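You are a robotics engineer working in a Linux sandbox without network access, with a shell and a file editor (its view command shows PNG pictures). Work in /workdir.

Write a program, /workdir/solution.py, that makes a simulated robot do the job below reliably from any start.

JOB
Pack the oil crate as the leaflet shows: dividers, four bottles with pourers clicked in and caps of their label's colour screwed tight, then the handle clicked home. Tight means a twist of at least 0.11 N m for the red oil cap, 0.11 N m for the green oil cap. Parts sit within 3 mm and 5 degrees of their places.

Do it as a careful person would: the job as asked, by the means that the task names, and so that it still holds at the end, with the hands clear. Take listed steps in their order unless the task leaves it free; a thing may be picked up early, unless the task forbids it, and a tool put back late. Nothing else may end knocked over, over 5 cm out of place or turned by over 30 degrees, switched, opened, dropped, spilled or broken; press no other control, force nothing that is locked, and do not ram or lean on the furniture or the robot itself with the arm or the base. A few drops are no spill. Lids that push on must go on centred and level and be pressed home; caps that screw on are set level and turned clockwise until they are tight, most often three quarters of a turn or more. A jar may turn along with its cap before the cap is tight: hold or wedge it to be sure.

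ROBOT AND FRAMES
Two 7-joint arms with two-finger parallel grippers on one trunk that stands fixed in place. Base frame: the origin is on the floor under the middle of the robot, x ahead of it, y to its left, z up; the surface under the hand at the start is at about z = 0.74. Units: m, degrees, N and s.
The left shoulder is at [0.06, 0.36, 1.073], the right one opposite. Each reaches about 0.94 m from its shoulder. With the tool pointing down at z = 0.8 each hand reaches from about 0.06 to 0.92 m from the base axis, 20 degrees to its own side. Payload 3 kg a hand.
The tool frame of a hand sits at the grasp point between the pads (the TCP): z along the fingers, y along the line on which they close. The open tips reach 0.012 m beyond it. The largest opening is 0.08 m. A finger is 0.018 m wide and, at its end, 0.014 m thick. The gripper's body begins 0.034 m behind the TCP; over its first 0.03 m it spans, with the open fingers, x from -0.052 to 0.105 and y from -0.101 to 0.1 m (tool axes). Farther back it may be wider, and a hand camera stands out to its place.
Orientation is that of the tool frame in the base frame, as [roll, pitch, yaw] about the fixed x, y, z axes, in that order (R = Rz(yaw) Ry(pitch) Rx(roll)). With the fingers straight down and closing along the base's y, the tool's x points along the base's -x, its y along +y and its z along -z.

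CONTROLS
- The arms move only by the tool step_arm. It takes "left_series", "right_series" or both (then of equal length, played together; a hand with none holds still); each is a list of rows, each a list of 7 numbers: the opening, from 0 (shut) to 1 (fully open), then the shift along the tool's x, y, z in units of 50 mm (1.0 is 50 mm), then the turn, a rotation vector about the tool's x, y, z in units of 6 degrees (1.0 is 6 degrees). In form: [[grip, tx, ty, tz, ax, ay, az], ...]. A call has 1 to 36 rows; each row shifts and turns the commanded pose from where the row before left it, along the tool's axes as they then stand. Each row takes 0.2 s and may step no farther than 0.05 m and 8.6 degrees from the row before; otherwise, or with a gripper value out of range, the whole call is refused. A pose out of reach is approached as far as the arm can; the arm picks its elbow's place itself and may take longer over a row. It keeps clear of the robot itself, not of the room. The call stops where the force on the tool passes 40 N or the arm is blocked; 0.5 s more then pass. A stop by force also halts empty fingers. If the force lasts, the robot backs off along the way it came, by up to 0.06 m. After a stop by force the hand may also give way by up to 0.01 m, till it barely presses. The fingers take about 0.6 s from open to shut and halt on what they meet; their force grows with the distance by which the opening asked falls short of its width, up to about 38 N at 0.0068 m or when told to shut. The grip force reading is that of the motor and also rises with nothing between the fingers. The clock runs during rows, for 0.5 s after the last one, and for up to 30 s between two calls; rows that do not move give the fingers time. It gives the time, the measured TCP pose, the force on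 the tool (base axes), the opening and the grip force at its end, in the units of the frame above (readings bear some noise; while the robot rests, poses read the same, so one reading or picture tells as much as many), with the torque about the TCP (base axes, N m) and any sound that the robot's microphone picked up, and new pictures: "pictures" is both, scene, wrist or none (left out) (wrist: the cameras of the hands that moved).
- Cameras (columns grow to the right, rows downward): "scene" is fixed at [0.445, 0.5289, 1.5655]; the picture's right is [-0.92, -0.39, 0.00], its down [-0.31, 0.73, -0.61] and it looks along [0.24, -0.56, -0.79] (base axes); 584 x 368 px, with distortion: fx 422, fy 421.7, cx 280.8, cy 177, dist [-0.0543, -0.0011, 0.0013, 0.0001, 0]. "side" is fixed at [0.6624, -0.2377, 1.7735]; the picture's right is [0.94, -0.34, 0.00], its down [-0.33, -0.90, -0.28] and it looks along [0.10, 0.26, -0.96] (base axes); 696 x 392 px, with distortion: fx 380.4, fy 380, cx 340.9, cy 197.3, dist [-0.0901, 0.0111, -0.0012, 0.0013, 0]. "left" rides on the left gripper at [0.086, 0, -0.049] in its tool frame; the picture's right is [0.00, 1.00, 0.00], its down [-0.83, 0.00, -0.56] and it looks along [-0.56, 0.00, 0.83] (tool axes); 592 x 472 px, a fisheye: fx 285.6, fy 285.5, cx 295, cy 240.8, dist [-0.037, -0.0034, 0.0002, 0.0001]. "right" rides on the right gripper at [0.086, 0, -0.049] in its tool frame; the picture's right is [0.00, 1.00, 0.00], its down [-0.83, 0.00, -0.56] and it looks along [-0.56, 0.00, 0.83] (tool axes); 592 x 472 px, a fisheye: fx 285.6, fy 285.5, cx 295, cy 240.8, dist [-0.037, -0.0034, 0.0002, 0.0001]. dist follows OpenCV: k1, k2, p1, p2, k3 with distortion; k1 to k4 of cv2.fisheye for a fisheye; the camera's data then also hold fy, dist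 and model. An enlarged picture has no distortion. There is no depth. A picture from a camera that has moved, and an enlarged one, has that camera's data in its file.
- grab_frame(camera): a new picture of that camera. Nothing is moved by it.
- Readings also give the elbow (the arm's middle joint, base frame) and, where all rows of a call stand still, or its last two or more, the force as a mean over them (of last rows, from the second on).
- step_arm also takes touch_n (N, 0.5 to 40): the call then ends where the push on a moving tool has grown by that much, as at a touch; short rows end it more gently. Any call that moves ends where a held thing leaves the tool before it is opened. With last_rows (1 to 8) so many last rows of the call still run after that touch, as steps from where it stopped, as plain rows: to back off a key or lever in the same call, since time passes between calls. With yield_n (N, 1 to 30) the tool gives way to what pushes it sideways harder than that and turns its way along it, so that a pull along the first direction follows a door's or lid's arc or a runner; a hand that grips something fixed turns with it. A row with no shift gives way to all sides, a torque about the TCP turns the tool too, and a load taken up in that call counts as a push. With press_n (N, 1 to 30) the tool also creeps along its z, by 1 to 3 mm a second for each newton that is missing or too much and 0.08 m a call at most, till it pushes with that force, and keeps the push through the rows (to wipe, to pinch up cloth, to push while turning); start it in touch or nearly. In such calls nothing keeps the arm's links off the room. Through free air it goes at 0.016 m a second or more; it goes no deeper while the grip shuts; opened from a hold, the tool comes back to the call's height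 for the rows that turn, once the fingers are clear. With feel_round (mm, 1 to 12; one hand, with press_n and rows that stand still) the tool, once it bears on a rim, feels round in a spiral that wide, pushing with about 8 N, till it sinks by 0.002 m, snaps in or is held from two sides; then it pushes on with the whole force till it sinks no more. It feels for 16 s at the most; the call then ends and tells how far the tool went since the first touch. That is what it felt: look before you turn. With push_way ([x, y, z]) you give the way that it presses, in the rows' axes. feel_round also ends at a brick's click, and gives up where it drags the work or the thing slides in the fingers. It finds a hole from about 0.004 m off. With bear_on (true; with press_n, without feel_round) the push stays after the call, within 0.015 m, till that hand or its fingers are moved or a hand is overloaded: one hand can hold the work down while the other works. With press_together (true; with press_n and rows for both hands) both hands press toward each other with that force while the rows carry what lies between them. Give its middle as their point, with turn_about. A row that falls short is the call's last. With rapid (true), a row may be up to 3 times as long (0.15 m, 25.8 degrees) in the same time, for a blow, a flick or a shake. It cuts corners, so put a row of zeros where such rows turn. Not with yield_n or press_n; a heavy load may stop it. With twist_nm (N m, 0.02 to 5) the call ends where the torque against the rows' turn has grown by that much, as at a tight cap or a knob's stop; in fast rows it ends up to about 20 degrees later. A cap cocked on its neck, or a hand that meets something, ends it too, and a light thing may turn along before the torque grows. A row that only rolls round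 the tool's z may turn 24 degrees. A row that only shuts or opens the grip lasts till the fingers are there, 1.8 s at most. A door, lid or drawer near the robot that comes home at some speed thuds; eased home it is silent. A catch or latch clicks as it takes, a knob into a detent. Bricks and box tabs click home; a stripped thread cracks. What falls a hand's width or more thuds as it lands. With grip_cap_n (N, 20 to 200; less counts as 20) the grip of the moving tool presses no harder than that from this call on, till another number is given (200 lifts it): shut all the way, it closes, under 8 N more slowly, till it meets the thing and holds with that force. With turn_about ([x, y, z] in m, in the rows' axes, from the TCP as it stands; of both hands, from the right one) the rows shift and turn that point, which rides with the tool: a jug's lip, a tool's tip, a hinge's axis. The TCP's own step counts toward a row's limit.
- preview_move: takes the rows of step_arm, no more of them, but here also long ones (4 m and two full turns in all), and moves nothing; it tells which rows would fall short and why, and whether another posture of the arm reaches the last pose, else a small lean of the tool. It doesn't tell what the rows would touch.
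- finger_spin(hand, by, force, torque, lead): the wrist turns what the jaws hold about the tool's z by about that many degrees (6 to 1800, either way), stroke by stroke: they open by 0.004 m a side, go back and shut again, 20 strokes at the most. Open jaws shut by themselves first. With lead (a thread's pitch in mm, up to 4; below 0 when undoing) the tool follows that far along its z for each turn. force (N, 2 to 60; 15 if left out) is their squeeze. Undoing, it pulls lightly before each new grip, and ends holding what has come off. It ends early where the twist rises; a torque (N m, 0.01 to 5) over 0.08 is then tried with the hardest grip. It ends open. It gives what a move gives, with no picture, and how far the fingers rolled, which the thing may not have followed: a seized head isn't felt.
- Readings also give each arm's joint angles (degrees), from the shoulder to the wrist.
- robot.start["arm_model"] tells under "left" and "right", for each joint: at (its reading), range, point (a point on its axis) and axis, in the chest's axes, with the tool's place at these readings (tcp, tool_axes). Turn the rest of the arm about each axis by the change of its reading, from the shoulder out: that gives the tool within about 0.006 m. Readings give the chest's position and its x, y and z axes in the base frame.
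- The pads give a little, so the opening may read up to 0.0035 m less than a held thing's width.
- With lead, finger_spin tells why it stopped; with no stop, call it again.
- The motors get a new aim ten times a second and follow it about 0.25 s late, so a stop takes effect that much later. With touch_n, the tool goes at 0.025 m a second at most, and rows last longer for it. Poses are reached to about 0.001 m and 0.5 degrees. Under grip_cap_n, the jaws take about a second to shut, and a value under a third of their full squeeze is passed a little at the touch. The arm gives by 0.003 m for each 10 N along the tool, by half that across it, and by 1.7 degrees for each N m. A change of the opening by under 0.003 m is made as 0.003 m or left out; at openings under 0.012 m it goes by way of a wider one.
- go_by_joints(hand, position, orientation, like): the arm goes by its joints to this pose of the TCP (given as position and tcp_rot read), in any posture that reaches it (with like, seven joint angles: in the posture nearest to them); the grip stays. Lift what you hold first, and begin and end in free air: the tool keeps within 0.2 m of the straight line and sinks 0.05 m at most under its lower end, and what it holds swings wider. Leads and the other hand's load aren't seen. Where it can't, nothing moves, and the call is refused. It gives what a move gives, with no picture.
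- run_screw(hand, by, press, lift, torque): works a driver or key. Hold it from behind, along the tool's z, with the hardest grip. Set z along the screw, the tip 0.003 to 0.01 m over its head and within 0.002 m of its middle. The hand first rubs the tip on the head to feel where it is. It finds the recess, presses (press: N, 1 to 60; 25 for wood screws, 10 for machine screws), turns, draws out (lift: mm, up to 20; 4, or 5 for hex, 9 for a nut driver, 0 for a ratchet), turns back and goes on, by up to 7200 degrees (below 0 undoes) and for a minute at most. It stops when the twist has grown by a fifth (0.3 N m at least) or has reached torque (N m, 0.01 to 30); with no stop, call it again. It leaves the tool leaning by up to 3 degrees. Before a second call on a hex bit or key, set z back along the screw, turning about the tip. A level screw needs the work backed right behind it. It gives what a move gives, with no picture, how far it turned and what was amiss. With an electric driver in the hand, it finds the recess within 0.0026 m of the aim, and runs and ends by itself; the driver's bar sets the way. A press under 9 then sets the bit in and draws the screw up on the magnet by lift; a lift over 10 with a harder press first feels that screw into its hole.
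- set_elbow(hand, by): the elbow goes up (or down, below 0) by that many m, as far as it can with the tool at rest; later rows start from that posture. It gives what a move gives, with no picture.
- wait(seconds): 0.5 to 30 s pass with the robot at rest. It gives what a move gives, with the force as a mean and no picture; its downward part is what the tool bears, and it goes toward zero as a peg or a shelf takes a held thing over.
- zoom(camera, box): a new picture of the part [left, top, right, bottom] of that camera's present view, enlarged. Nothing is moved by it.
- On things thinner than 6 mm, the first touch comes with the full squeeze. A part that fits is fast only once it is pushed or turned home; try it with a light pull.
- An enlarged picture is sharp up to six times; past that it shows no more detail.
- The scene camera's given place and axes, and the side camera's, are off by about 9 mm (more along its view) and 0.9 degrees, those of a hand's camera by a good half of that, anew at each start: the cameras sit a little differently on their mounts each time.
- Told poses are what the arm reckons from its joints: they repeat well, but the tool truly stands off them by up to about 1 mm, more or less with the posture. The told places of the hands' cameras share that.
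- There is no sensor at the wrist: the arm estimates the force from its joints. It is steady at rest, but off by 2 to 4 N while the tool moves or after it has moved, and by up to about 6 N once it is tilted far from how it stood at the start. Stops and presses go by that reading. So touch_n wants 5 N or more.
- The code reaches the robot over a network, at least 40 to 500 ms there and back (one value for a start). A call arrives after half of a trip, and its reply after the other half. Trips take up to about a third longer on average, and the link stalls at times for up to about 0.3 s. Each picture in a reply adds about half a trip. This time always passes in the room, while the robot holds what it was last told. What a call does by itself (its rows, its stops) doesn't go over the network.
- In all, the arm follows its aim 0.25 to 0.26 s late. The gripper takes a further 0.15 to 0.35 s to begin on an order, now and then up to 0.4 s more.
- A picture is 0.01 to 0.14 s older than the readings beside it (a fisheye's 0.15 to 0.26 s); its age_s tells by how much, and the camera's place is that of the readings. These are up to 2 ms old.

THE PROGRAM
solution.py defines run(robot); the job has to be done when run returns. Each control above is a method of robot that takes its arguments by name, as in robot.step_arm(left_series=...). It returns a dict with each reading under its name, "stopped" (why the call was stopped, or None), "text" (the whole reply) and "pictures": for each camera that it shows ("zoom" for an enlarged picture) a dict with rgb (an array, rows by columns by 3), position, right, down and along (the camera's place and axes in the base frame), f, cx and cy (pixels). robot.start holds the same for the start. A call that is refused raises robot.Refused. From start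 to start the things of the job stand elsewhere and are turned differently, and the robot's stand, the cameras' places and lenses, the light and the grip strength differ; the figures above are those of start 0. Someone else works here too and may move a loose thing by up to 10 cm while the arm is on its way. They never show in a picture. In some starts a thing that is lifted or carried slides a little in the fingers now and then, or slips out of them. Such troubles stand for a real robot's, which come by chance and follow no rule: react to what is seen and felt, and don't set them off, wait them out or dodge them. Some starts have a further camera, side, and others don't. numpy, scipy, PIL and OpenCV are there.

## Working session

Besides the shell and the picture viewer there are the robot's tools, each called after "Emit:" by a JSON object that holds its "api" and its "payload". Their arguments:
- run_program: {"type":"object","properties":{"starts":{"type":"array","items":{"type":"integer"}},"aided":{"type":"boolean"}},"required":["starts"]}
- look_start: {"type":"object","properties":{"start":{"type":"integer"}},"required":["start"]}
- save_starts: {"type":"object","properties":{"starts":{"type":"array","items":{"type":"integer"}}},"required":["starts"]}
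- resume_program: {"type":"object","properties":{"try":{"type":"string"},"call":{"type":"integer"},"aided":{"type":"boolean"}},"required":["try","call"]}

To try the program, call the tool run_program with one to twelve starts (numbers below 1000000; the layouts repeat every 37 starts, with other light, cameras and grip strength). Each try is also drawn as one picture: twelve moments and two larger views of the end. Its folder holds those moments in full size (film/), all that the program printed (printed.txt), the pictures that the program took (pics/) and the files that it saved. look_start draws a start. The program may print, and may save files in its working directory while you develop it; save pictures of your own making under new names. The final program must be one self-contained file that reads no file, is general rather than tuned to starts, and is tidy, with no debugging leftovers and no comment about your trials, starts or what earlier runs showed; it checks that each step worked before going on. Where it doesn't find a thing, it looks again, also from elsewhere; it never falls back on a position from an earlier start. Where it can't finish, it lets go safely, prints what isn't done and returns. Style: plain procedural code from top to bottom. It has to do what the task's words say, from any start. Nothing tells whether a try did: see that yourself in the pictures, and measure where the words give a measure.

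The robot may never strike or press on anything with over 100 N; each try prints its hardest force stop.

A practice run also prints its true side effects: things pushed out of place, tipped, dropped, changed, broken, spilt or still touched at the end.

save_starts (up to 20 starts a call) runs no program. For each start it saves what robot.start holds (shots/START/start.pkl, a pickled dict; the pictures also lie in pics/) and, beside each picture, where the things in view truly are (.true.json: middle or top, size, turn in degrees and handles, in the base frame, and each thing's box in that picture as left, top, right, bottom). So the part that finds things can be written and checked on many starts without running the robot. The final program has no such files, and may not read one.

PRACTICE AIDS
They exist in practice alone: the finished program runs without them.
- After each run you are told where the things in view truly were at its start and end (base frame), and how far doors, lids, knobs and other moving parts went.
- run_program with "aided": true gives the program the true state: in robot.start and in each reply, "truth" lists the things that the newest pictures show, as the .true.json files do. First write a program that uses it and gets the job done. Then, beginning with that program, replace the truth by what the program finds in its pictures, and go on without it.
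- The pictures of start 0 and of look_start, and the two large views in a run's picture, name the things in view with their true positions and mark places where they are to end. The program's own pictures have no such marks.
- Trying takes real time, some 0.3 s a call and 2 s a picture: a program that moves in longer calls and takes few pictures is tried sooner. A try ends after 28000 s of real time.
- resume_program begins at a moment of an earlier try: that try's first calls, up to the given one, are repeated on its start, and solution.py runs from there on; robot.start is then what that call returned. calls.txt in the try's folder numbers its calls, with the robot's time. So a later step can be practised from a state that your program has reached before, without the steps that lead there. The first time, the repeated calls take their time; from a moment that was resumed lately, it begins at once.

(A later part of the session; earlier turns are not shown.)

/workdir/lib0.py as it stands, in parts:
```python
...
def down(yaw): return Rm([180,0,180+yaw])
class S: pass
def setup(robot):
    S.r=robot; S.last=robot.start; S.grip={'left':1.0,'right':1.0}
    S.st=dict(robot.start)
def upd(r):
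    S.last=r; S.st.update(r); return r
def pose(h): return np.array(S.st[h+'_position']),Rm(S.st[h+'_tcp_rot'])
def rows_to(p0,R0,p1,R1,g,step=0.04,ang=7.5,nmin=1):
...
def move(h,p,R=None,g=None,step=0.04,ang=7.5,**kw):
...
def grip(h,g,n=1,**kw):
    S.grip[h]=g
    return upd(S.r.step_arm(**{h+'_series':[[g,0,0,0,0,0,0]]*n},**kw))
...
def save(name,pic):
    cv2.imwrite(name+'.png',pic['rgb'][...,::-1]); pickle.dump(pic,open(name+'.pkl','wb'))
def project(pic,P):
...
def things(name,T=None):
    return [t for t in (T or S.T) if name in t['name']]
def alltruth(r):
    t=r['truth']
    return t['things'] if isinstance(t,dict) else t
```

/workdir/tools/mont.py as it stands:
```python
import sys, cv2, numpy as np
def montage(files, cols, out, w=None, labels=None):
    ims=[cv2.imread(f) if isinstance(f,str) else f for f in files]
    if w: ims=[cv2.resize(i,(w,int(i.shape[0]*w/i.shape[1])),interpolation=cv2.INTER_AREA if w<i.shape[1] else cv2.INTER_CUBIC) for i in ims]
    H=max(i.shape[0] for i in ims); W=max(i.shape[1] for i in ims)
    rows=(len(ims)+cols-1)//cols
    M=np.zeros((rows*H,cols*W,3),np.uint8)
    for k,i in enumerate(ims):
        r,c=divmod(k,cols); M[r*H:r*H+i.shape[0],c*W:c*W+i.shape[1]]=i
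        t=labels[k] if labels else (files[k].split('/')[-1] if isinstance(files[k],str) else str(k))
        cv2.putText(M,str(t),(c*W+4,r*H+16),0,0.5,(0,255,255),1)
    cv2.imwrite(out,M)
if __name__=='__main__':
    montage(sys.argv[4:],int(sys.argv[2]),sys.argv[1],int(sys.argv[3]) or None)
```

View /workdir/view/a.png

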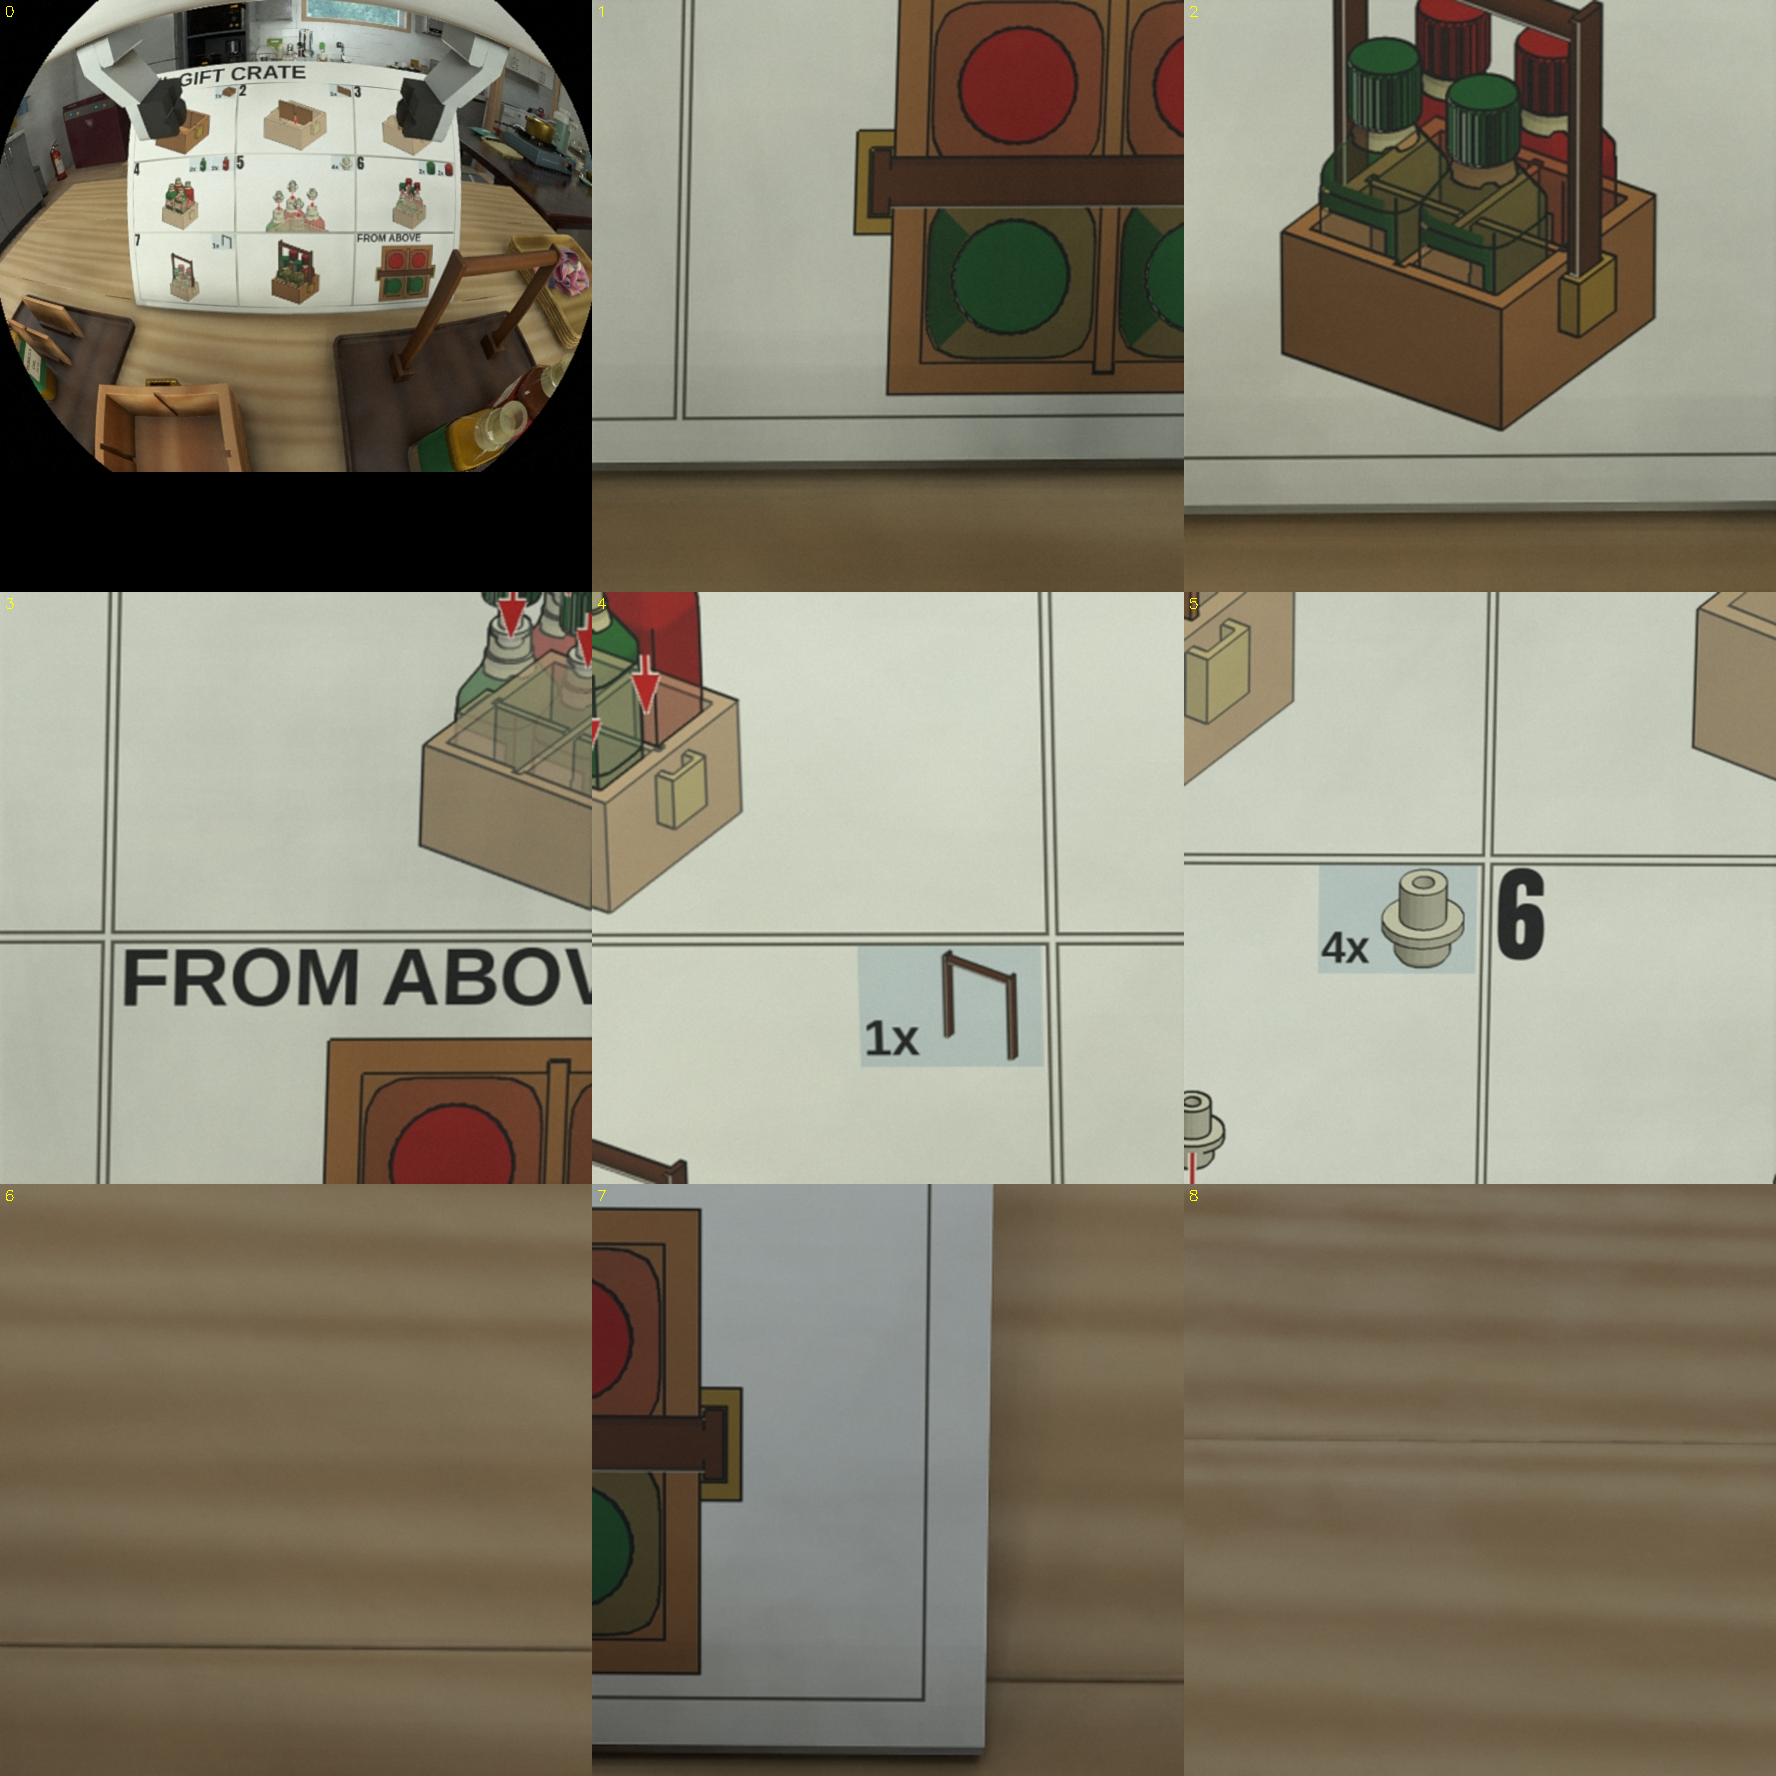

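View /workdir/view/b.png

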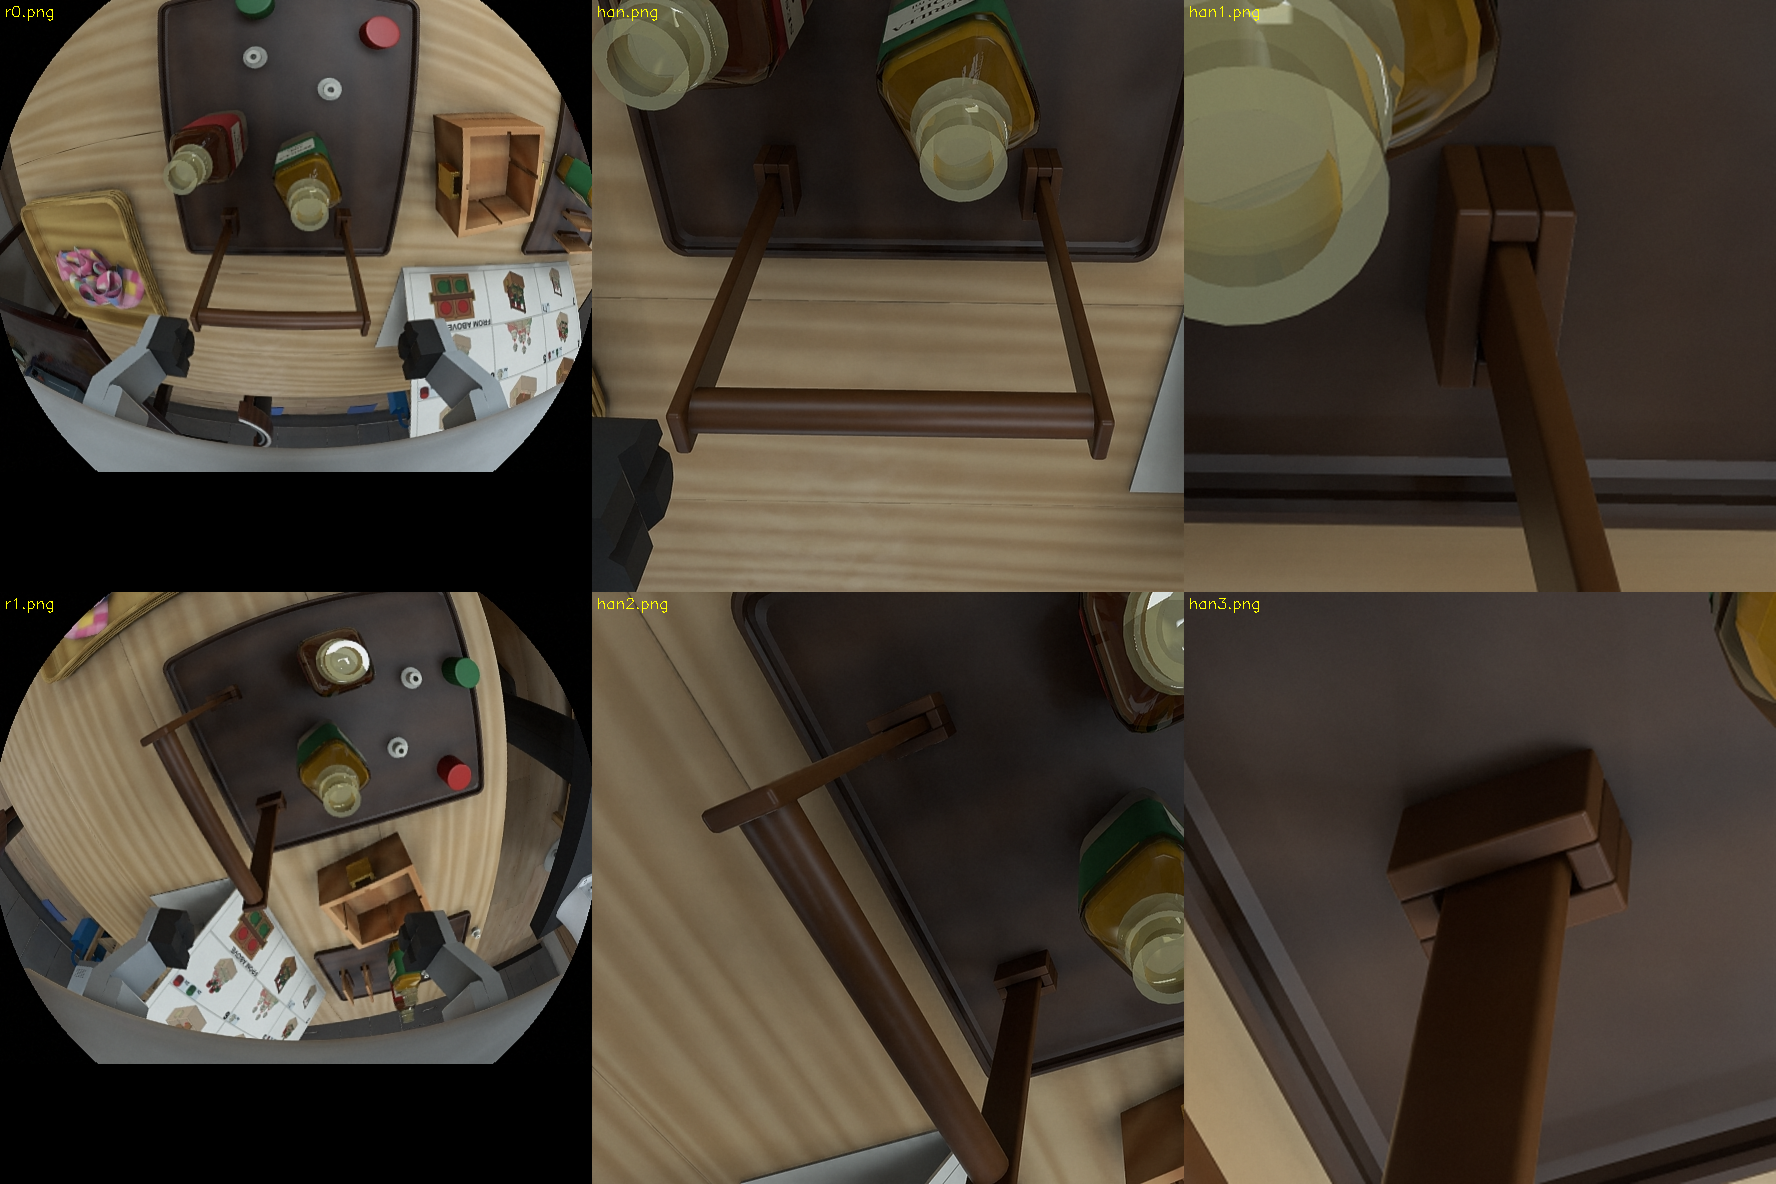

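```bash
cd /workdir; cat >> lib0.py <<'E'
def brief(r,h,tag=''):
    print(tag,'t',r['clock'],r[h+'_position'],r[h+'_tcp_rot'],'F',r[h+'_wrist_force'],'T',r[h+'_torque'],'w',r[h+'_gripper_width'],r[h+'_grip_force'],'stop',r['stopped'],extra(r))
def extra(r):
    return [l for l in r['text'].split('\n') if not l.startswith(('clock','left_','right_','chest','left joints','right joints'))]
def wrap(a,p=360): return (a+p/2)%p-p/2
def uv(a): return np.array([np.cos(np.radians(a)),np.sin(np.radians(a)),0])
E
cat lib0.py > solution.py; cat >> solution.py <<'E'
def run(robot):
    setup(robot)
    S.T=alltruth(robot.start)
    C=things('oil gift')[0]; c=np.array(C['centre']); a=C['yaw']
    move('left',[0.45,0.4,1.1],down(0))
    h='right'
    tgt=np.array([0.7,-0.15,0.95])
    for i in range(3): brief(move(h,tgt,down(0)),h,'mv')
    for i in range(3): brief(grip(h,1),h,'still')
    for i in range(5): brief(upd(robot.step_arm(right_series=[[1,0.0002/0.05,0,0,0,0,0.1/6]])),h,'0.2mm')
    for i in range(3): brief(upd(robot.step_arm(right_series=[[1,-0.0005/0.05,0.0005/0.05,0,0,0,0]])),h,'0.5mm')
    brief(upd(robot.wait(seconds=1)),h,'wait')
    print(S.last['text'])
    # wall facing the robot
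    n=min([a+90*k for k in range(4)],key=lambda v:abs(wrap(v-180)))
    g=c+uv(n)*0.056+uv(n+90)*0.0; g[2]=0.798
    R=down(wrap(n+90,180))
    brief(move(h,g+[0,0,0.12],R,g=0.4),h)
    brief(move(h,g,R),h)
    brief(grip(h,0),h,'grip')
    brief(move(h,g+[0,0,0.006],R),h)
    brief(upd(robot.wait(seconds=1)),h,'wait')
    R2=Rot.from_euler('z',-40,degrees=True).as_matrix()@R
    g2=g+[-0.09,0.04,0]
    brief(move(h,g2+[0,0,0.006],R2,step=0.02),h)
    robot.grab_frame(camera='scene');robot.grab_frame(camera=h)
    brief(move(h,g2,R2),h)
    brief(grip(h,0.4),h,'open')
    brief(move(h,g2+[0,0,0.12],R2),h)
    print(robot.grab_frame(camera=h).keys())
E
```

```text
(no output)
```

Emit:
{"api": "run_program", "payload": {"starts": [31], "aided": true}}

```text
start 31: the program ran to its end; ended at 32 s after 28 calls; force stops 0; side effects: none; picture: runs/006_start31/film.png
truly, at the start (base frame, m): oil gift crate middle [0.804, -0.139, 0.773], turned -129.0 degrees; slotted divider middle [0.845, 0.135, 0.773], turned -90.0 degrees; slotted divider middle [0.89, 0.135, 0.773], turned -90.0 degrees; sesame oil bottle middle [0.81, 0.23, 0.809], turned -95.0 degrees; sesame oil bottle middle [0.77, -0.433, 0.809], turned 97.0 degrees; perilla oil bottle middle [0.79, 0.042, 0.809], turned -132.0 degrees; perilla oil bottle middle [0.759, -0.356, 0.809], turned -95.0 degrees; oil pourer middle [0.717, 0.2, 0.756], turned 49.0 degrees; red oil cap middle [0.641, 0.139, 0.76], turned -6.0 degrees; oil pourer middle [0.683, -0.428, 0.756], turned -95.0 degrees; red oil cap middle [0.668, -0.229, 0.755], turned 148.0 degrees; oil pourer middle [0.678, 0.055, 0.756], turned -37.0 degrees; green oil cap middle [0.648, 0.244, 0.76], turned 71.0 degrees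; oil pourer middle [0.665, -0.361, 0.756], turned 141.0 degrees; green oil cap middle [0.703, -0.504, 0.76], turned 122.0 degrees; crate handle middle [0.865, -0.415, 0.825], turned -95.0 degrees
truly, at the end (base frame, m): oil gift crate middle [0.68, -0.119, 0.773], turned -170.0 degrees; slotted divider middle [0.845, 0.135, 0.773], turned -90.0 degrees; slotted divider middle [0.89, 0.135, 0.773], turned -90.0 degrees; sesame oil bottle middle [0.81, 0.23, 0.809], turned -95.0 degrees; sesame oil bottle middle [0.77, -0.433, 0.809], turned 97.0 degrees; perilla oil bottle middle [0.79, 0.042, 0.809], turned -132.0 degrees; perilla oil bottle middle [0.759, -0.356, 0.809], turned -95.0 degrees; oil pourer middle [0.717, 0.2, 0.756], turned 49.0 degrees; red oil cap middle [0.641, 0.139, 0.76], turned -6.0 degrees; oil pourer middle [0.683, -0.428, 0.756], turned -95.0 degrees; red oil cap middle [0.668, -0.229, 0.755], turned 148.0 degrees; oil pourer middle [0.678, 0.055, 0.756], turned -37.0 degrees; green oil cap middle [0.648, 0.244, 0.76], turned 71.0 degrees; oil pourer middle [0.665, -0.361, 0.756], turned 141.0 degrees; green oil cap middle [0.703, -0.504, 0.76], turned 122.0 degrees; crate handle middle [0.865, -0.415, 0.825], turned -95.0 degrees
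79.5] F [1.1, 1.3, 0.3] T [0.13, 0.1, 0.1] w 0.08 0.0 stop None []
0.5mm t 14.8 [0.6993, -0.1502, 0.9501] [180.0, 0.0, 179.5] F [1.1, 1.3, 0.0] T [0.13, 0.1, 0.1] w 0.08 0.0 stop None []
0.5mm t 15.7 [0.6999, -0.1493, 0.9499] [180.0, 0.0, 179.5] F [0.4, 0.7, 0.2] T [0.19, 0.04, 0.1] w 0.08 0.1 stop None []
0.5mm t 16.6 [0.7005, -0.1485, 0.95] [180.0, 0.0, 179.5] F [0.4, -1.0, -1.3] T [0.35, 0.02, 0.08] w 0.08 0.0 stop None []
wait t 18.3 [0.7004, -0.1486, 0.9499] [180.0, 0.0, 179.5] F [0.3, -1.0, -1.2] T [0.35, 0.02, 0.09] w 0.08 0.1 stop None []
clock: 18.3
left_position: [0.4502, 0.3996, 1.0996]
left_tcp_rot: [-180.0, 0.0, -180.0]
left_wrist_force: [0.9, -2.2, 1.3]
left_mean force: [1.05, -2.16, 1.15]
left_torque: [0.1, 0.22, -0.11]
left_gripper_width: 0.08
left_grip_force: 0.1
left_joint angles: [6.3, -29.3, -10.8, 143.0, -5.8, 65.9, -0.8]
left_elbow: [-0.0221, 0.385, 1.388]
right_position: [0.7004, -0.1486, 0.9499]
right_tcp_rot: [180.0, 0.0, 179.5]
right_wrist_force: [0.3, -1.0, -1.2]
right_mean force: [0.44, -0.94, -1.28]
right_torque: [0.35, 0.02, 0.09]
right_gripper_width: 0.08
right_grip_force: 0.1
right_joint angles: [9.9, 29.2, 9.8, 96.2, -5.8, 55.1, 22.3]
right_elbow: [0.2787, -0.3079, 1.3088]
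chest position: [0.0001, -0.0, 1.0729]
chest axes: [[1.0, 0.0, 0.0], [0.0, 1.0, 0.0], [0.0, 0.0, 1.0]]
 t 20.4 [0.7603, -0.1037, 0.9177] [180.0, 0.1, -128.8] F [1.0, 1.7, -0.1] T [0.01, 0.05, -0.01] w 0.0321 0.0 stop None []
 t 21.9 [0.7618, -0.1042, 0.7987] [-180.0, 0.1, -129.0] F [1.3, 1.0, 0.3] T [0.05, 0.02, 0.07] w 0.0321 0.0 stop None []
grip t 23.1 [0.7616, -0.1043, 0.7986] [-180.0, 0.2, -129.0] F [2.1, 0.7, 0.4] T [0.2, 0.06, 0.07] w 0.0089 31.3 stop None []
 t 24.1 [0.7601, -0.1034, 0.8026] [179.8, 0.1, -129.0] F [0.4, 0.9, -1.4] T [0.2, 0.09, 0.16] w 0.0089 31.4 stop None []
wait t 25.8 [0.7603, -0.1033, 0.8029] [179.8, 0.2, -129.0] F [0.0, 0.7, -1.2] T [0.21, 0.05, 0.16] w 0.0089 30.9 stop None []
 t 27.8 [0.6704, -0.0634, 0.8048] [-179.7, -0.1, -168.6] F [1.2, -0.5, -2.1] T [0.39, -0.03, -0.01] w 0.009 31.4 stop None []
 t 29.3 [0.6708, -0.064, 0.7984] [-179.8, 0.2, -169.6] F [0.4, 1.7, 0.3] T [0.19, 0.15, 0.05] w 0.009 30.9 stop None []
open t 30.6 [0.6707, -0.0639, 0.7975] [-179.8, 0.2, -169.6] F [-0.1, 1.8, 0.3] T [0.09, -0.02, 0.06] w 0.0319 0.0 stop None []
 t 32.1 [0.6706, -0.0644, 0.9181] [179.8, -0.1, -169.1] F [1.4, 0.9, -0.9] T [0.14, 0.02, -0.03] w 0.0319 0.0 stop None []
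dict_keys(['stopped', 'text', 'taken', 'truth', 'pictures'])
```

```bash
cd /workdir; head -14 runs/006_start31/printed.txt
```

```text
mv t 4.9 [0.6994, -0.1505, 0.9502] [-179.9, -0.2, 179.9] F [0.3, -0.6, 0.5] T [0.14, -0.01, 0.07] w 0.08 0.1 stop None []
mv t 5.8 [0.7, -0.1493, 0.9501] [-180.0, 0.0, 180.0] F [0.7, -0.2, 0.7] T [0.15, 0.12, -0.01] w 0.08 0.0 stop None []
mv t 6.7 [0.7001, -0.1509, 0.9499] [-180.0, 0.0, 180.0] F [0.1, 0.7, 1.1] T [0.16, 0.06, 0.03] w 0.08 0.0 stop None []
still t 7.6 [0.7001, -0.1508, 0.95] [-180.0, 0.0, 180.0] F [0.2, 0.6, 1.0] T [0.15, 0.07, 0.03] w 0.08 0.0 stop None []
still t 8.5 [0.7001, -0.1508, 0.95] [-180.0, 0.0, 180.0] F [0.4, 0.6, 0.8] T [0.16, 0.08, 0.03] w 0.08 0.0 stop None []
still t 9.4 [0.7001, -0.1508, 0.95] [-180.0, 0.0, 180.0] F [0.2, 0.7, 0.9] T [0.15, 0.07, 0.02] w 0.08 0.0 stop None []
0.2mm t 10.3 [0.7001, -0.1508, 0.95] [-180.0, 0.0, 180.0] F [0.1, 0.5, 1.0] T [0.17, 0.06, 0.02] w 0.08 0.0 stop None []
0.2mm t 11.2 [0.7001, -0.1508, 0.95] [-180.0, 0.0, 180.0] F [-0.1, 0.6, 1.0] T [0.15, 0.04, 0.02] w 0.08 0.1 stop None []
0.2mm t 12.1 [0.6993, -0.1501, 0.95] [-180.0, 0.0, 180.0] F [0.6, 0.6, 0.6] T [0.19, 0.06, 0.06] w 0.08 0.1 stop None []
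0.2mm t 13.0 [0.6994, -0.1502, 0.9501] [-180.0, 0.0, 180.0] F [0.7, 0.5, 0.4] T [0.21, 0.06, 0.06] w 0.08 0.1 stop None []
0.2mm t 13.9 [0.6994, -0.1502, 0.95] [180.0, 0.0, 179.5] F [1.1, 1.3, 0.3] T [0.13, 0.1, 0.1] w 0.08 0.0 stop None []
0.5mm t 14.8 [0.6993, -0.1502, 0.9501] [180.0, 0.0, 179.5] F [1.1, 1.3, 0.0] T [0.13, 0.1, 0.1] w 0.08 0.0 stop None []
0.5mm t 15.7 [0.6999, -0.1493, 0.9499] [180.0, 0.0, 179.5] F [0.4, 0.7, 0.2] T [0.19, 0.04, 0.1] w 0.08 0.1 stop None []
0.5mm t 16.6 [0.7005, -0.1485, 0.95] [180.0, 0.0, 179.5] F [0.4, -1.0, -1.3] T [0.35, 0.02, 0.08] w 0.08 0.0 stop None []
```

```bash
cd /workdir; cat lib0.py > solution.py; cat >> solution.py <<'E'
def run(robot):
    setup(robot)
    h='right'
    rng=np.random.default_rng(0)
    cmd=list(pose(h))
    def go(wps,**kw):
        rows=[]
        for p,R,n in wps:
            rows+=rows_to(cmd[0],cmd[1],p,R,1,nmin=n); cmd[:]=[p,R]
        r=upd(robot.step_arm(right_series=rows,**kw))
        p,R=pose(h)
        return np.r_[(p-cmd[0])*1000,np.degrees(Rot.from_matrix(R@cmd[1].T).as_rotvec())]
    move('left',[0.45,0.4,1.1],down(0))
    go([(np.array([0.68,-0.12,1.0]),down(0),1)])
    res={}
    for k in range(8):
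        t=np.array([0.68,-0.12,0.97])+rng.uniform(-0.03,0.03,3);R=down(rng.uniform(-40,40))
        up=t+[0,0,0.03]
        res.setdefault('plain',[]).append(go([(up,R,1),(t,R,1)]))
        res.setdefault('still',[]).append(go([(t,R,6)]))
        res.setdefault('slow',[]).append(go([(up,R,1),(t+[0,0,0.005],R,2),(t,R,5)]))
        w=[]
        for a in (4,-3,2,-1.4,1,-0.6,0.3,0):
            w.append((t+np.array([1,1,0.0])*a/1000,Rot.from_euler('z',a*0.5,degrees=True).as_matrix()@R,1))
        res.setdefault('dither',[]).append(go(w))
        res.setdefault('down3',[]).append(go([(t-[0,0,0.003],R,2)]))
        res.setdefault('down6',[]).append(go([(t-[0,0,0.006],R,2)]))
        res.setdefault('down20',[]).append(go([(t-[0,0,0.02],R,4)]))
    np.set_printoptions(precision=2,suppress=True,linewidth=150)
    for k,v in res.items():
        v=np.array(v);print(k,'mean',v.mean(0),'sd',v.std(0))
    print(np.hstack([res['dither'],res['down3'],res['down6']]))
E
```

```text
(no output)
```

Emit:
{"api": "run_program", "payload": {"starts": [31]}}

```text
start 31: the program ran to its end; ended at 105 s after 58 calls; force stops 0; side effects: none; picture: runs/007_start31/film.png
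truly, at the start (base frame, m): oil gift crate middle [0.804, -0.139, 0.773], turned -129.0 degrees; slotted divider middle [0.845, 0.135, 0.773], turned -90.0 degrees; slotted divider middle [0.89, 0.135, 0.773], turned -90.0 degrees; sesame oil bottle middle [0.81, 0.23, 0.809], turned -95.0 degrees; sesame oil bottle middle [0.77, -0.433, 0.809], turned 97.0 degrees; perilla oil bottle middle [0.79, 0.042, 0.809], turned -132.0 degrees; perilla oil bottle middle [0.759, -0.356, 0.809], turned -95.0 degrees; oil pourer middle [0.717, 0.2, 0.756], turned 49.0 degrees; red oil cap middle [0.641, 0.139, 0.76], turned -6.0 degrees; oil pourer middle [0.683, -0.428, 0.756], turned -95.0 degrees; red oil cap middle [0.668, -0.229, 0.755], turned 148.0 degrees; oil pourer middle [0.678, 0.055, 0.756], turned -37.0 degrees; green oil cap middle [0.648, 0.244, 0.76], turned 71.0 degrees; oil pourer middle [0.665, -0.361, 0.756], turned 141.0 degrees; green oil cap middle [0.703, -0.504, 0.76], turned 122.0 degrees; crate handle middle [0.865, -0.415, 0.825], turned -95.0 degrees
truly, at the end (base frame, m): oil gift crate middle [0.804, -0.139, 0.773], turned -129.0 degrees; slotted divider middle [0.845, 0.135, 0.773], turned -90.0 degrees; slotted divider middle [0.89, 0.135, 0.773], turned -90.0 degrees; sesame oil bottle middle [0.81, 0.23, 0.809], turned -95.0 degrees; sesame oil bottle middle [0.77, -0.433, 0.809], turned 97.0 degrees; perilla oil bottle middle [0.79, 0.042, 0.809], turned -132.0 degrees; perilla oil bottle middle [0.759, -0.356, 0.809], turned -95.0 degrees; oil pourer middle [0.717, 0.2, 0.756], turned 49.0 degrees; red oil cap middle [0.641, 0.139, 0.76], turned -6.0 degrees; oil pourer middle [0.683, -0.428, 0.756], turned -95.0 degrees; red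 oil cap middle [0.668, -0.229, 0.755], turned 148.0 degrees; oil pourer middle [0.678, 0.055, 0.756], turned -37.0 degrees; green oil cap middle [0.648, 0.244, 0.76], turned 71.0 degrees; oil pourer middle [0.665, -0.361, 0.756], turned 141.0 degrees; green oil cap middle [0.703, -0.504, 0.76], turned 122.0 degrees; crate handle middle [0.865, -0.415, 0.825], turned -95.0 degrees
plain mean [ 0.07 -0.16 -0.01  0.02  0.01 -0.03] sd [0.28 0.25 0.27 0.07 0.08 0.13]
still mean [-0.05 -0.32  0.02  0.02 -0.01 -0.04] sd [0.19 0.2  0.2  0.07 0.1  0.16]
slow mean [ 0.21 -0.17  0.01  0.02  0.    0.01] sd [0.31 0.2  0.3  0.07 0.09 0.12]
dither mean [ 0.1  -0.26 -0.07  0.04 -0.02 -0.08] sd [0.32 0.19 0.24 0.07 0.09 0.08]
down3 mean [ 0.03 -0.17  0.08  0.04 -0.02 -0.09] sd [0.26 0.22 0.35 0.07 0.09 0.08]
down6 mean [ 0.1  -0.18  0.09  0.03 -0.02 -0.09] sd [0.25 0.15 0.34 0.08 0.1  0.08]
down20 mean [ 0.21 -0.21 -0.03  0.02  0.   -0.09] sd [0.31 0.24 0.29 0.07 0.08 0.08]
[[-0.32 -0.29 -0.26  0.14  0.02 -0.02 -0.22 -0.29  0.24  0.14  0.02 -0.02 -0.22 -0.19 -0.16  0.14  0.02 -0.02]
 [ 0.3  -0.37  0.    0.06 -0.19 -0.06  0.1   0.03  0.5   0.06 -0.19 -0.06  0.3  -0.07  0.1   0.06 -0.19 -0.06]
 [ 0.38  0.1  -0.15  0.08 -0.06 -0.12  0.28  0.2  -0.45  0.08 -0.06 -0.12  0.48  0.1   0.25  0.08 -0.06 -0.12]
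 [ 0.56 -0.22 -0.18  0.04  0.09  0.05  0.46 -0.22 -0.28  0.04  0.09  0.05  0.36 -0.12 -0.48 -0.05  0.13  0.05]
 [ 0.11 -0.59  0.02  0.   -0.   -0.21  0.21 -0.59  0.32  0.   -0.   -0.21 -0.09 -0.29 -0.18  0.   -0.   -0.21]
 [ 0.2  -0.36  0.46  0.08  0.12 -0.08  0.   -0.16  0.26  0.08  0.12 -0.08  0.2  -0.16  0.56  0.08  0.12 -0.08]
 [-0.42 -0.22 -0.03  0.06 -0.08 -0.17 -0.32 -0.22 -0.33  0.06 -0.08 -0.17 -0.12 -0.42  0.57  0.06 -0.08 -0.17]
 [-0.03 -0.13 -0.41 -0.11 -0.08 -0.01 -0.23 -0.13  0.39 -0.11 -0.08 -0.11 -0.13 -0.33  0.09 -0.11 -0.08 -0.11]]
```

```bash
cd /workdir; cat runs/007_start31/printed.txt
```

```text
plain mean [ 0.07 -0.16 -0.01  0.02  0.01 -0.03] sd [0.28 0.25 0.27 0.07 0.08 0.13]
still mean [-0.05 -0.32  0.02  0.02 -0.01 -0.04] sd [0.19 0.2  0.2  0.07 0.1  0.16]
slow mean [ 0.21 -0.17  0.01  0.02  0.    0.01] sd [0.31 0.2  0.3  0.07 0.09 0.12]
dither mean [ 0.1  -0.26 -0.07  0.04 -0.02 -0.08] sd [0.32 0.19 0.24 0.07 0.09 0.08]
down3 mean [ 0.03 -0.17  0.08  0.04 -0.02 -0.09] sd [0.26 0.22 0.35 0.07 0.09 0.08]
down6 mean [ 0.1  -0.18  0.09  0.03 -0.02 -0.09] sd [0.25 0.15 0.34 0.08 0.1  0.08]
down20 mean [ 0.21 -0.21 -0.03  0.02  0.   -0.09] sd [0.31 0.24 0.29 0.07 0.08 0.08]
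[[-0.32 -0.29 -0.26  0.14  0.02 -0.02 -0.22 -0.29  0.24  0.14  0.02 -0.02 -0.22 -0.19 -0.16  0.14  0.02 -0.02]
 [ 0.3  -0.37  0.    0.06 -0.19 -0.06  0.1   0.03  0.5   0.06 -0.19 -0.06  0.3  -0.07  0.1   0.06 -0.19 -0.06]
 [ 0.38  0.1  -0.15  0.08 -0.06 -0.12  0.28  0.2  -0.45  0.08 -0.06 -0.12  0.48  0.1   0.25  0.08 -0.06 -0.12]
 [ 0.56 -0.22 -0.18  0.04  0.09  0.05  0.46 -0.22 -0.28  0.04  0.09  0.05  0.36 -0.12 -0.48 -0.05  0.13  0.05]
 [ 0.11 -0.59  0.02  0.   -0.   -0.21  0.21 -0.59  0.32  0.   -0.   -0.21 -0.09 -0.29 -0.18  0.   -0.   -0.21]
 [ 0.2  -0.36  0.46  0.08  0.12 -0.08  0.   -0.16  0.26  0.08  0.12 -0.08  0.2  -0.16  0.56  0.08  0.12 -0.08]
 [-0.42 -0.22 -0.03  0.06 -0.08 -0.17 -0.32 -0.22 -0.33  0.06 -0.08 -0.17 -0.12 -0.42  0.57  0.06 -0.08 -0.17]
 [-0.03 -0.13 -0.41 -0.11 -0.08 -0.01 -0.23 -0.13  0.39 -0.11 -0.08 -0.11 -0.13 -0.33  0.09 -0.11 -0.08 -0.11]]
```

```bash
cd /workdir; cat > tools/geo.py <<'E'
import sys,pickle,json,numpy as np,cv2
sys.path.insert(0,'/workdir'); sys.path.insert(0,'/workdir/tools')
from lib0 import project
from mont import montage
def load(f):
    if f.endswith('.pkl'): return pickle.load(open(f,'rb'))
    d=json.load(open(f.replace('.png','.json')));d={k:(np.array(v) if isinstance(v,list) else v) for k,v in d.items()}
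    d['rgb']=cv2.imread(f)[...,::-1].copy();return d
def ortho(pic,z,x0,x1,y0,y1,res=0.001,grid=0.05):
    "picture: up = +x, left = +y"
    xs=np.arange(x1,x0,-res);ys=np.arange(y1,y0,-res)
    X,Y=np.meshgrid(xs,ys,indexing='ij')
    uv=project(pic,np.stack([X.ravel(),Y.ravel(),np.full(X.size,z)],1)).astype(np.float32).reshape(*X.shape,2)
    im=cv2.remap(pic['rgb'][...,::-1].copy(),uv[...,0],uv[...,1],cv2.INTER_CUBIC)
    if grid:
        for x in np.arange(np.ceil(x0/grid),x1/grid)*grid:
            r=int((x1-x)/res);cv2.line(im,(0,r),(8,r),(255,255,0),1);cv2.putText(im,'%d'%round(x*1000),(10,r+4),0,0.35,(255,255,0))
        for y in np.arange(np.ceil(y0/grid),y1/grid)*grid:
            c=int((y1-y)/res);cv2.line(im,(c,im.shape[0]-8),(c,im.shape[0]),(255,255,0),1);cv2.putText(im,'%d'%round(y*1000),(c-10,im.shape[0]-12),0,0.35,(255,255,0))
    return im
E
python3 -c "
import sys; sys.path.insert(0,'tools')
from geo import *
ims=[]
for s in (0,5,25,31):
    ims.append(ortho(load(f'shots/{s}/pics/000_side.png'),0.745,0.38,1.1,-0.7,0.6,0.0015))
montage(ims,2,'view/a.png')
"
```

```text
(no output)
```

View /workdir/view/a.png

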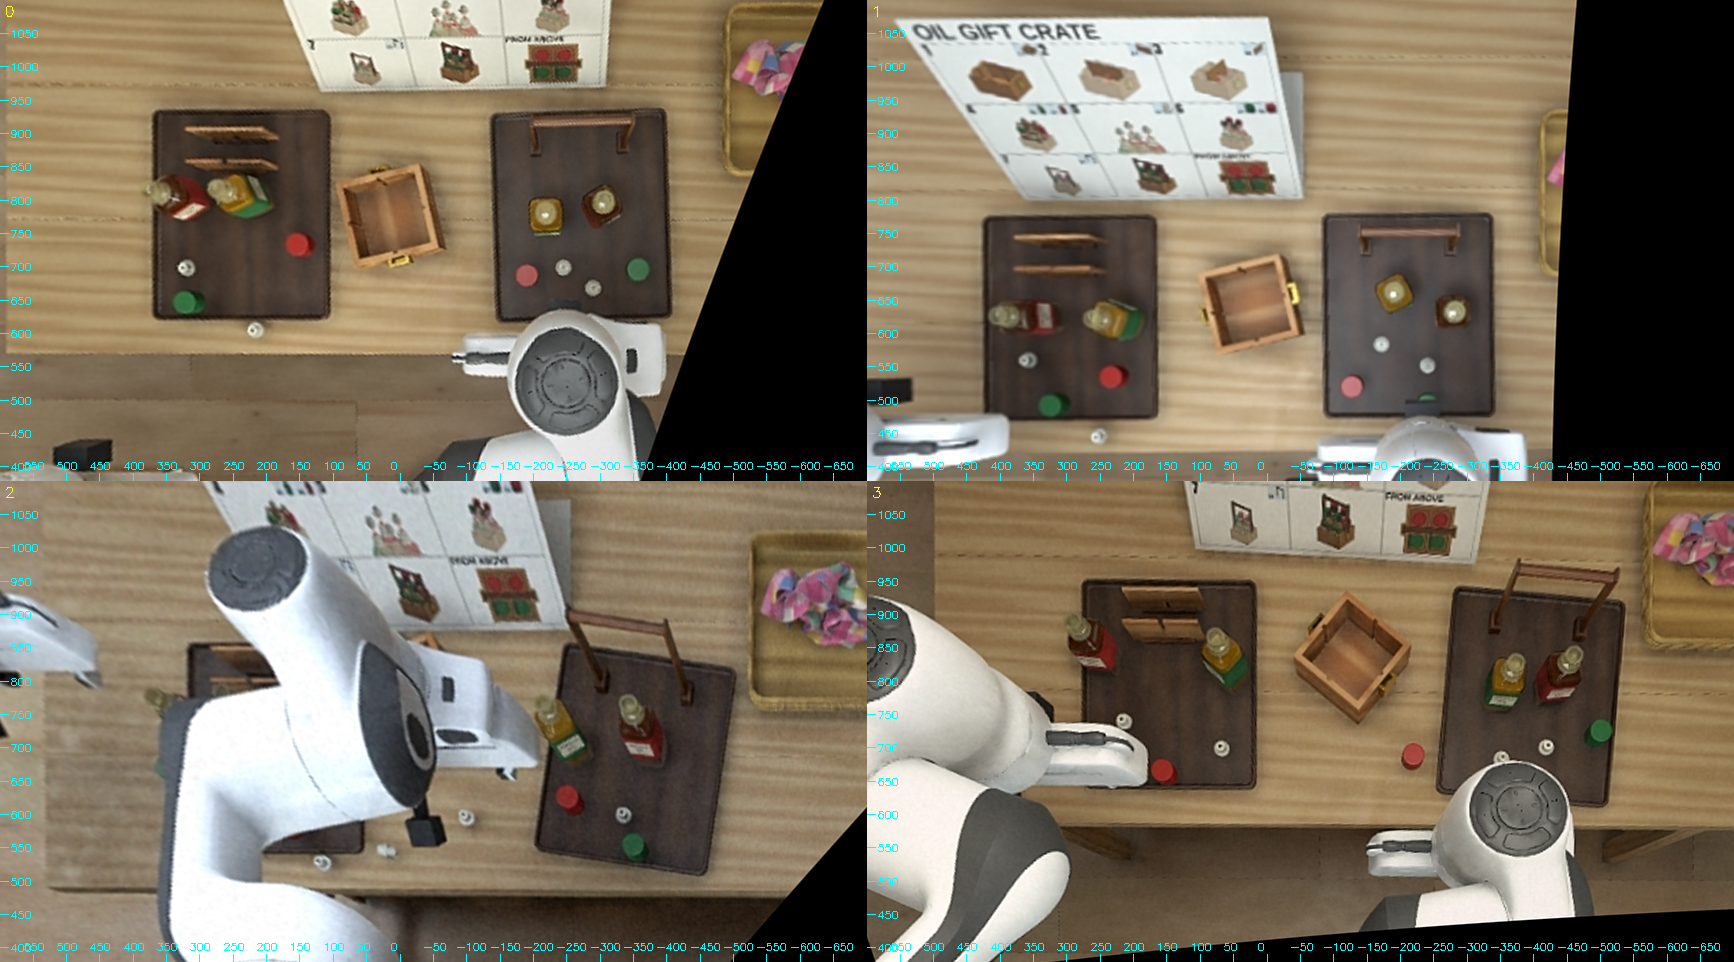

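```bash
cd /workdir; cat >> lib0.py <<'E'
SH={'left':np.array([0.06,0.36,1.073]),'right':np.array([0.06,-0.36,1.073])}
def azim(h,p): d=np.array(p)-SH[h]; return np.degrees(np.arctan2(d[1],d[0]))
def ycentre(h,p): return azim(h,p)+(-45 if h=='left' else 45)
def rot(yaw,ln=(0,0)): return Rot.from_rotvec(np.radians([ln[1],-ln[0],0])).as_matrix()@down(yaw)
def split(h):
    p,R=pose(h); z=R[:,2]; t=np.degrees(np.arccos(np.clip(-z[2],-1,1))); n=np.hypot(z[0],z[1])+1e-12
    ln=t*z[:2]/n; D=rot(0,ln)@down(0).T; x=-(D.T@R)[:,0]; c=ycentre(h,p)
    return p,c+wrap(np.degrees(np.arctan2(x[1],x[0]))-c),ln
def near(h,p,yaw,period,pref=None):
    c=ycentre(h,p); pref=c if pref is None else pref
    return min([y for y in yaw+period*np.arange(-12,13) if abs(y-c)<155],key=lambda y:abs(y-pref))
def send(h,rows,**kw):
    for i in range(0,len(rows),36):
        r=upd(S.r.step_arm(**{h+'_series':rows[i:i+36]},**kw))
        if r['stopped']: break
    return r
def go(h,p,yaw=None,ln=(0,0),g=None,step=0.035,ang=7.5,**kw):
    p0,y0,l0=split(h); p=np.array(p,float); ln=np.array(ln,float); yaw=y0 if yaw is None else yaw
    if g is not None:S.grip[h]=g
    n=int(max(1,np.ceil(np.linalg.norm(p-p0)/step),np.ceil(np.hypot(yaw-y0,np.linalg.norm(ln-l0))/ang)))
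    rows=[];pp,RR=pose(h)
    for t in np.arange(1,n+1)/n:
        q,Q=p0+(p-p0)*t,rot(y0+(yaw-y0)*t,l0+(ln-l0)*t)
        rows+=rows_to(pp,RR,q,Q,S.grip[h],1,90);pp,RR=q,Q
    r=send(h,rows,**kw)
    if r['stopped']:print('STOP',h,r['stopped'])
    return r
def shift(h,d,turn=0,n=None,**kw):
    p,R=pose(h);n=n or int(np.ceil(np.linalg.norm(d)/0.03+1e-9))
    return send(h,rows_to(p,R,p+d,Rot.from_euler('z',turn,degrees=True).as_matrix()@R,S.grip[h],nmin=n),**kw)
def tru(cam='side'):
    S.T=S.r.grab_frame(camera=cam)['truth'];return S.T
def nearest(name,p): return min(things(name),key=lambda t:np.linalg.norm(np.array(t['centre'][:2])-np.array(p)[:2]))
def V(*a): return np.array(a,float)
def at(p,z): return V(p[0],p[1],z)
E
cat > exp1.py <<'E'
def run(robot):
    setup(robot); S.T=robot.start['truth']
    h='left'
    go('right',[0.45,-0.4,1.1],0)
    # park the bottles
    for name,spot in (('sesame',V(0.60,0.47,0.74)),('perilla',V(0.50,0.09,0.74))):
        b=nearest(name,[0.62,0.25]);p=at(b['centre'],0.866)
        go(h,p+[0,0,0.06],0,g=0.6);go(h,p);brief(grip(h,0),h,'grip bottle')
        shift(h,V(0,0,0.05));brief(upd(robot.wait(seconds=1)),h,'lifted')
        save(name,robot.grab_frame(camera=h)['pictures'][h])
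        go(h,at(spot,0.916),step=0.025);brief(shift(h,V(0,0,-0.065),touch_n=6),h,'set down');grip(h,0.6);shift(h,V(0,0,0.06))
    T0=S.T
    C=things('oil gift')[0];c=V(*C['centre']);a=C['yaw']
    for k,d in enumerate(sorted(things('divider'),key=lambda t:t['tilt'])):
        off=0.0 if k==0 else 0.017
        p=at(d['centre'],0.795);y=near(h,p,d['yaw'],180);p=p+uv(y)*off
        go(h,p+[0,0,0.13],y,g=0.3);go(h,p);brief(grip(h,0),h,'grip div')
        brief(shift(h,V(0,0,0.14)),h,'lifted');save(f'div{k}',robot.grab_frame(camera=h)['pictures'][h])
        y=near(h,c,a+90*k,180);q=at(c,0.806+0.05+0.004)+uv(y)*off
        go(h,q+[0,0,0.07],y);go(h,q,y);brief(go(h,q,y),h,'above')
        save(f'div{k}b',robot.grab_frame(camera=h)['pictures'][h])
        for dy,da in ((0,0),(0.6,0),(-0.6,0),(0,0.6),(0,-0.6),(1.2,0),(-1.2,0)):
            go(h,q+uv(y+90)*dy/1000,y+da)
            r=shift(h,V(0,0,-0.07),n=14,touch_n=6);brief(r,h,f'insert {dy} {da}')
            if pose(h)[0][2]<0.81:break
            shift(h,V(0,0,0.004))
        grip(h,0.2);shift(h,V(0,0,0.1));save(f'div{k}c',robot.grab_frame(camera=h)['pictures'][h])
    print([t for t in tru('left') if t['name'][:4] in('slot','oil ') and 'pour' not in t['name']])
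E
cat lib0.py exp1.py > solution.py
```

```text
(no output)
```

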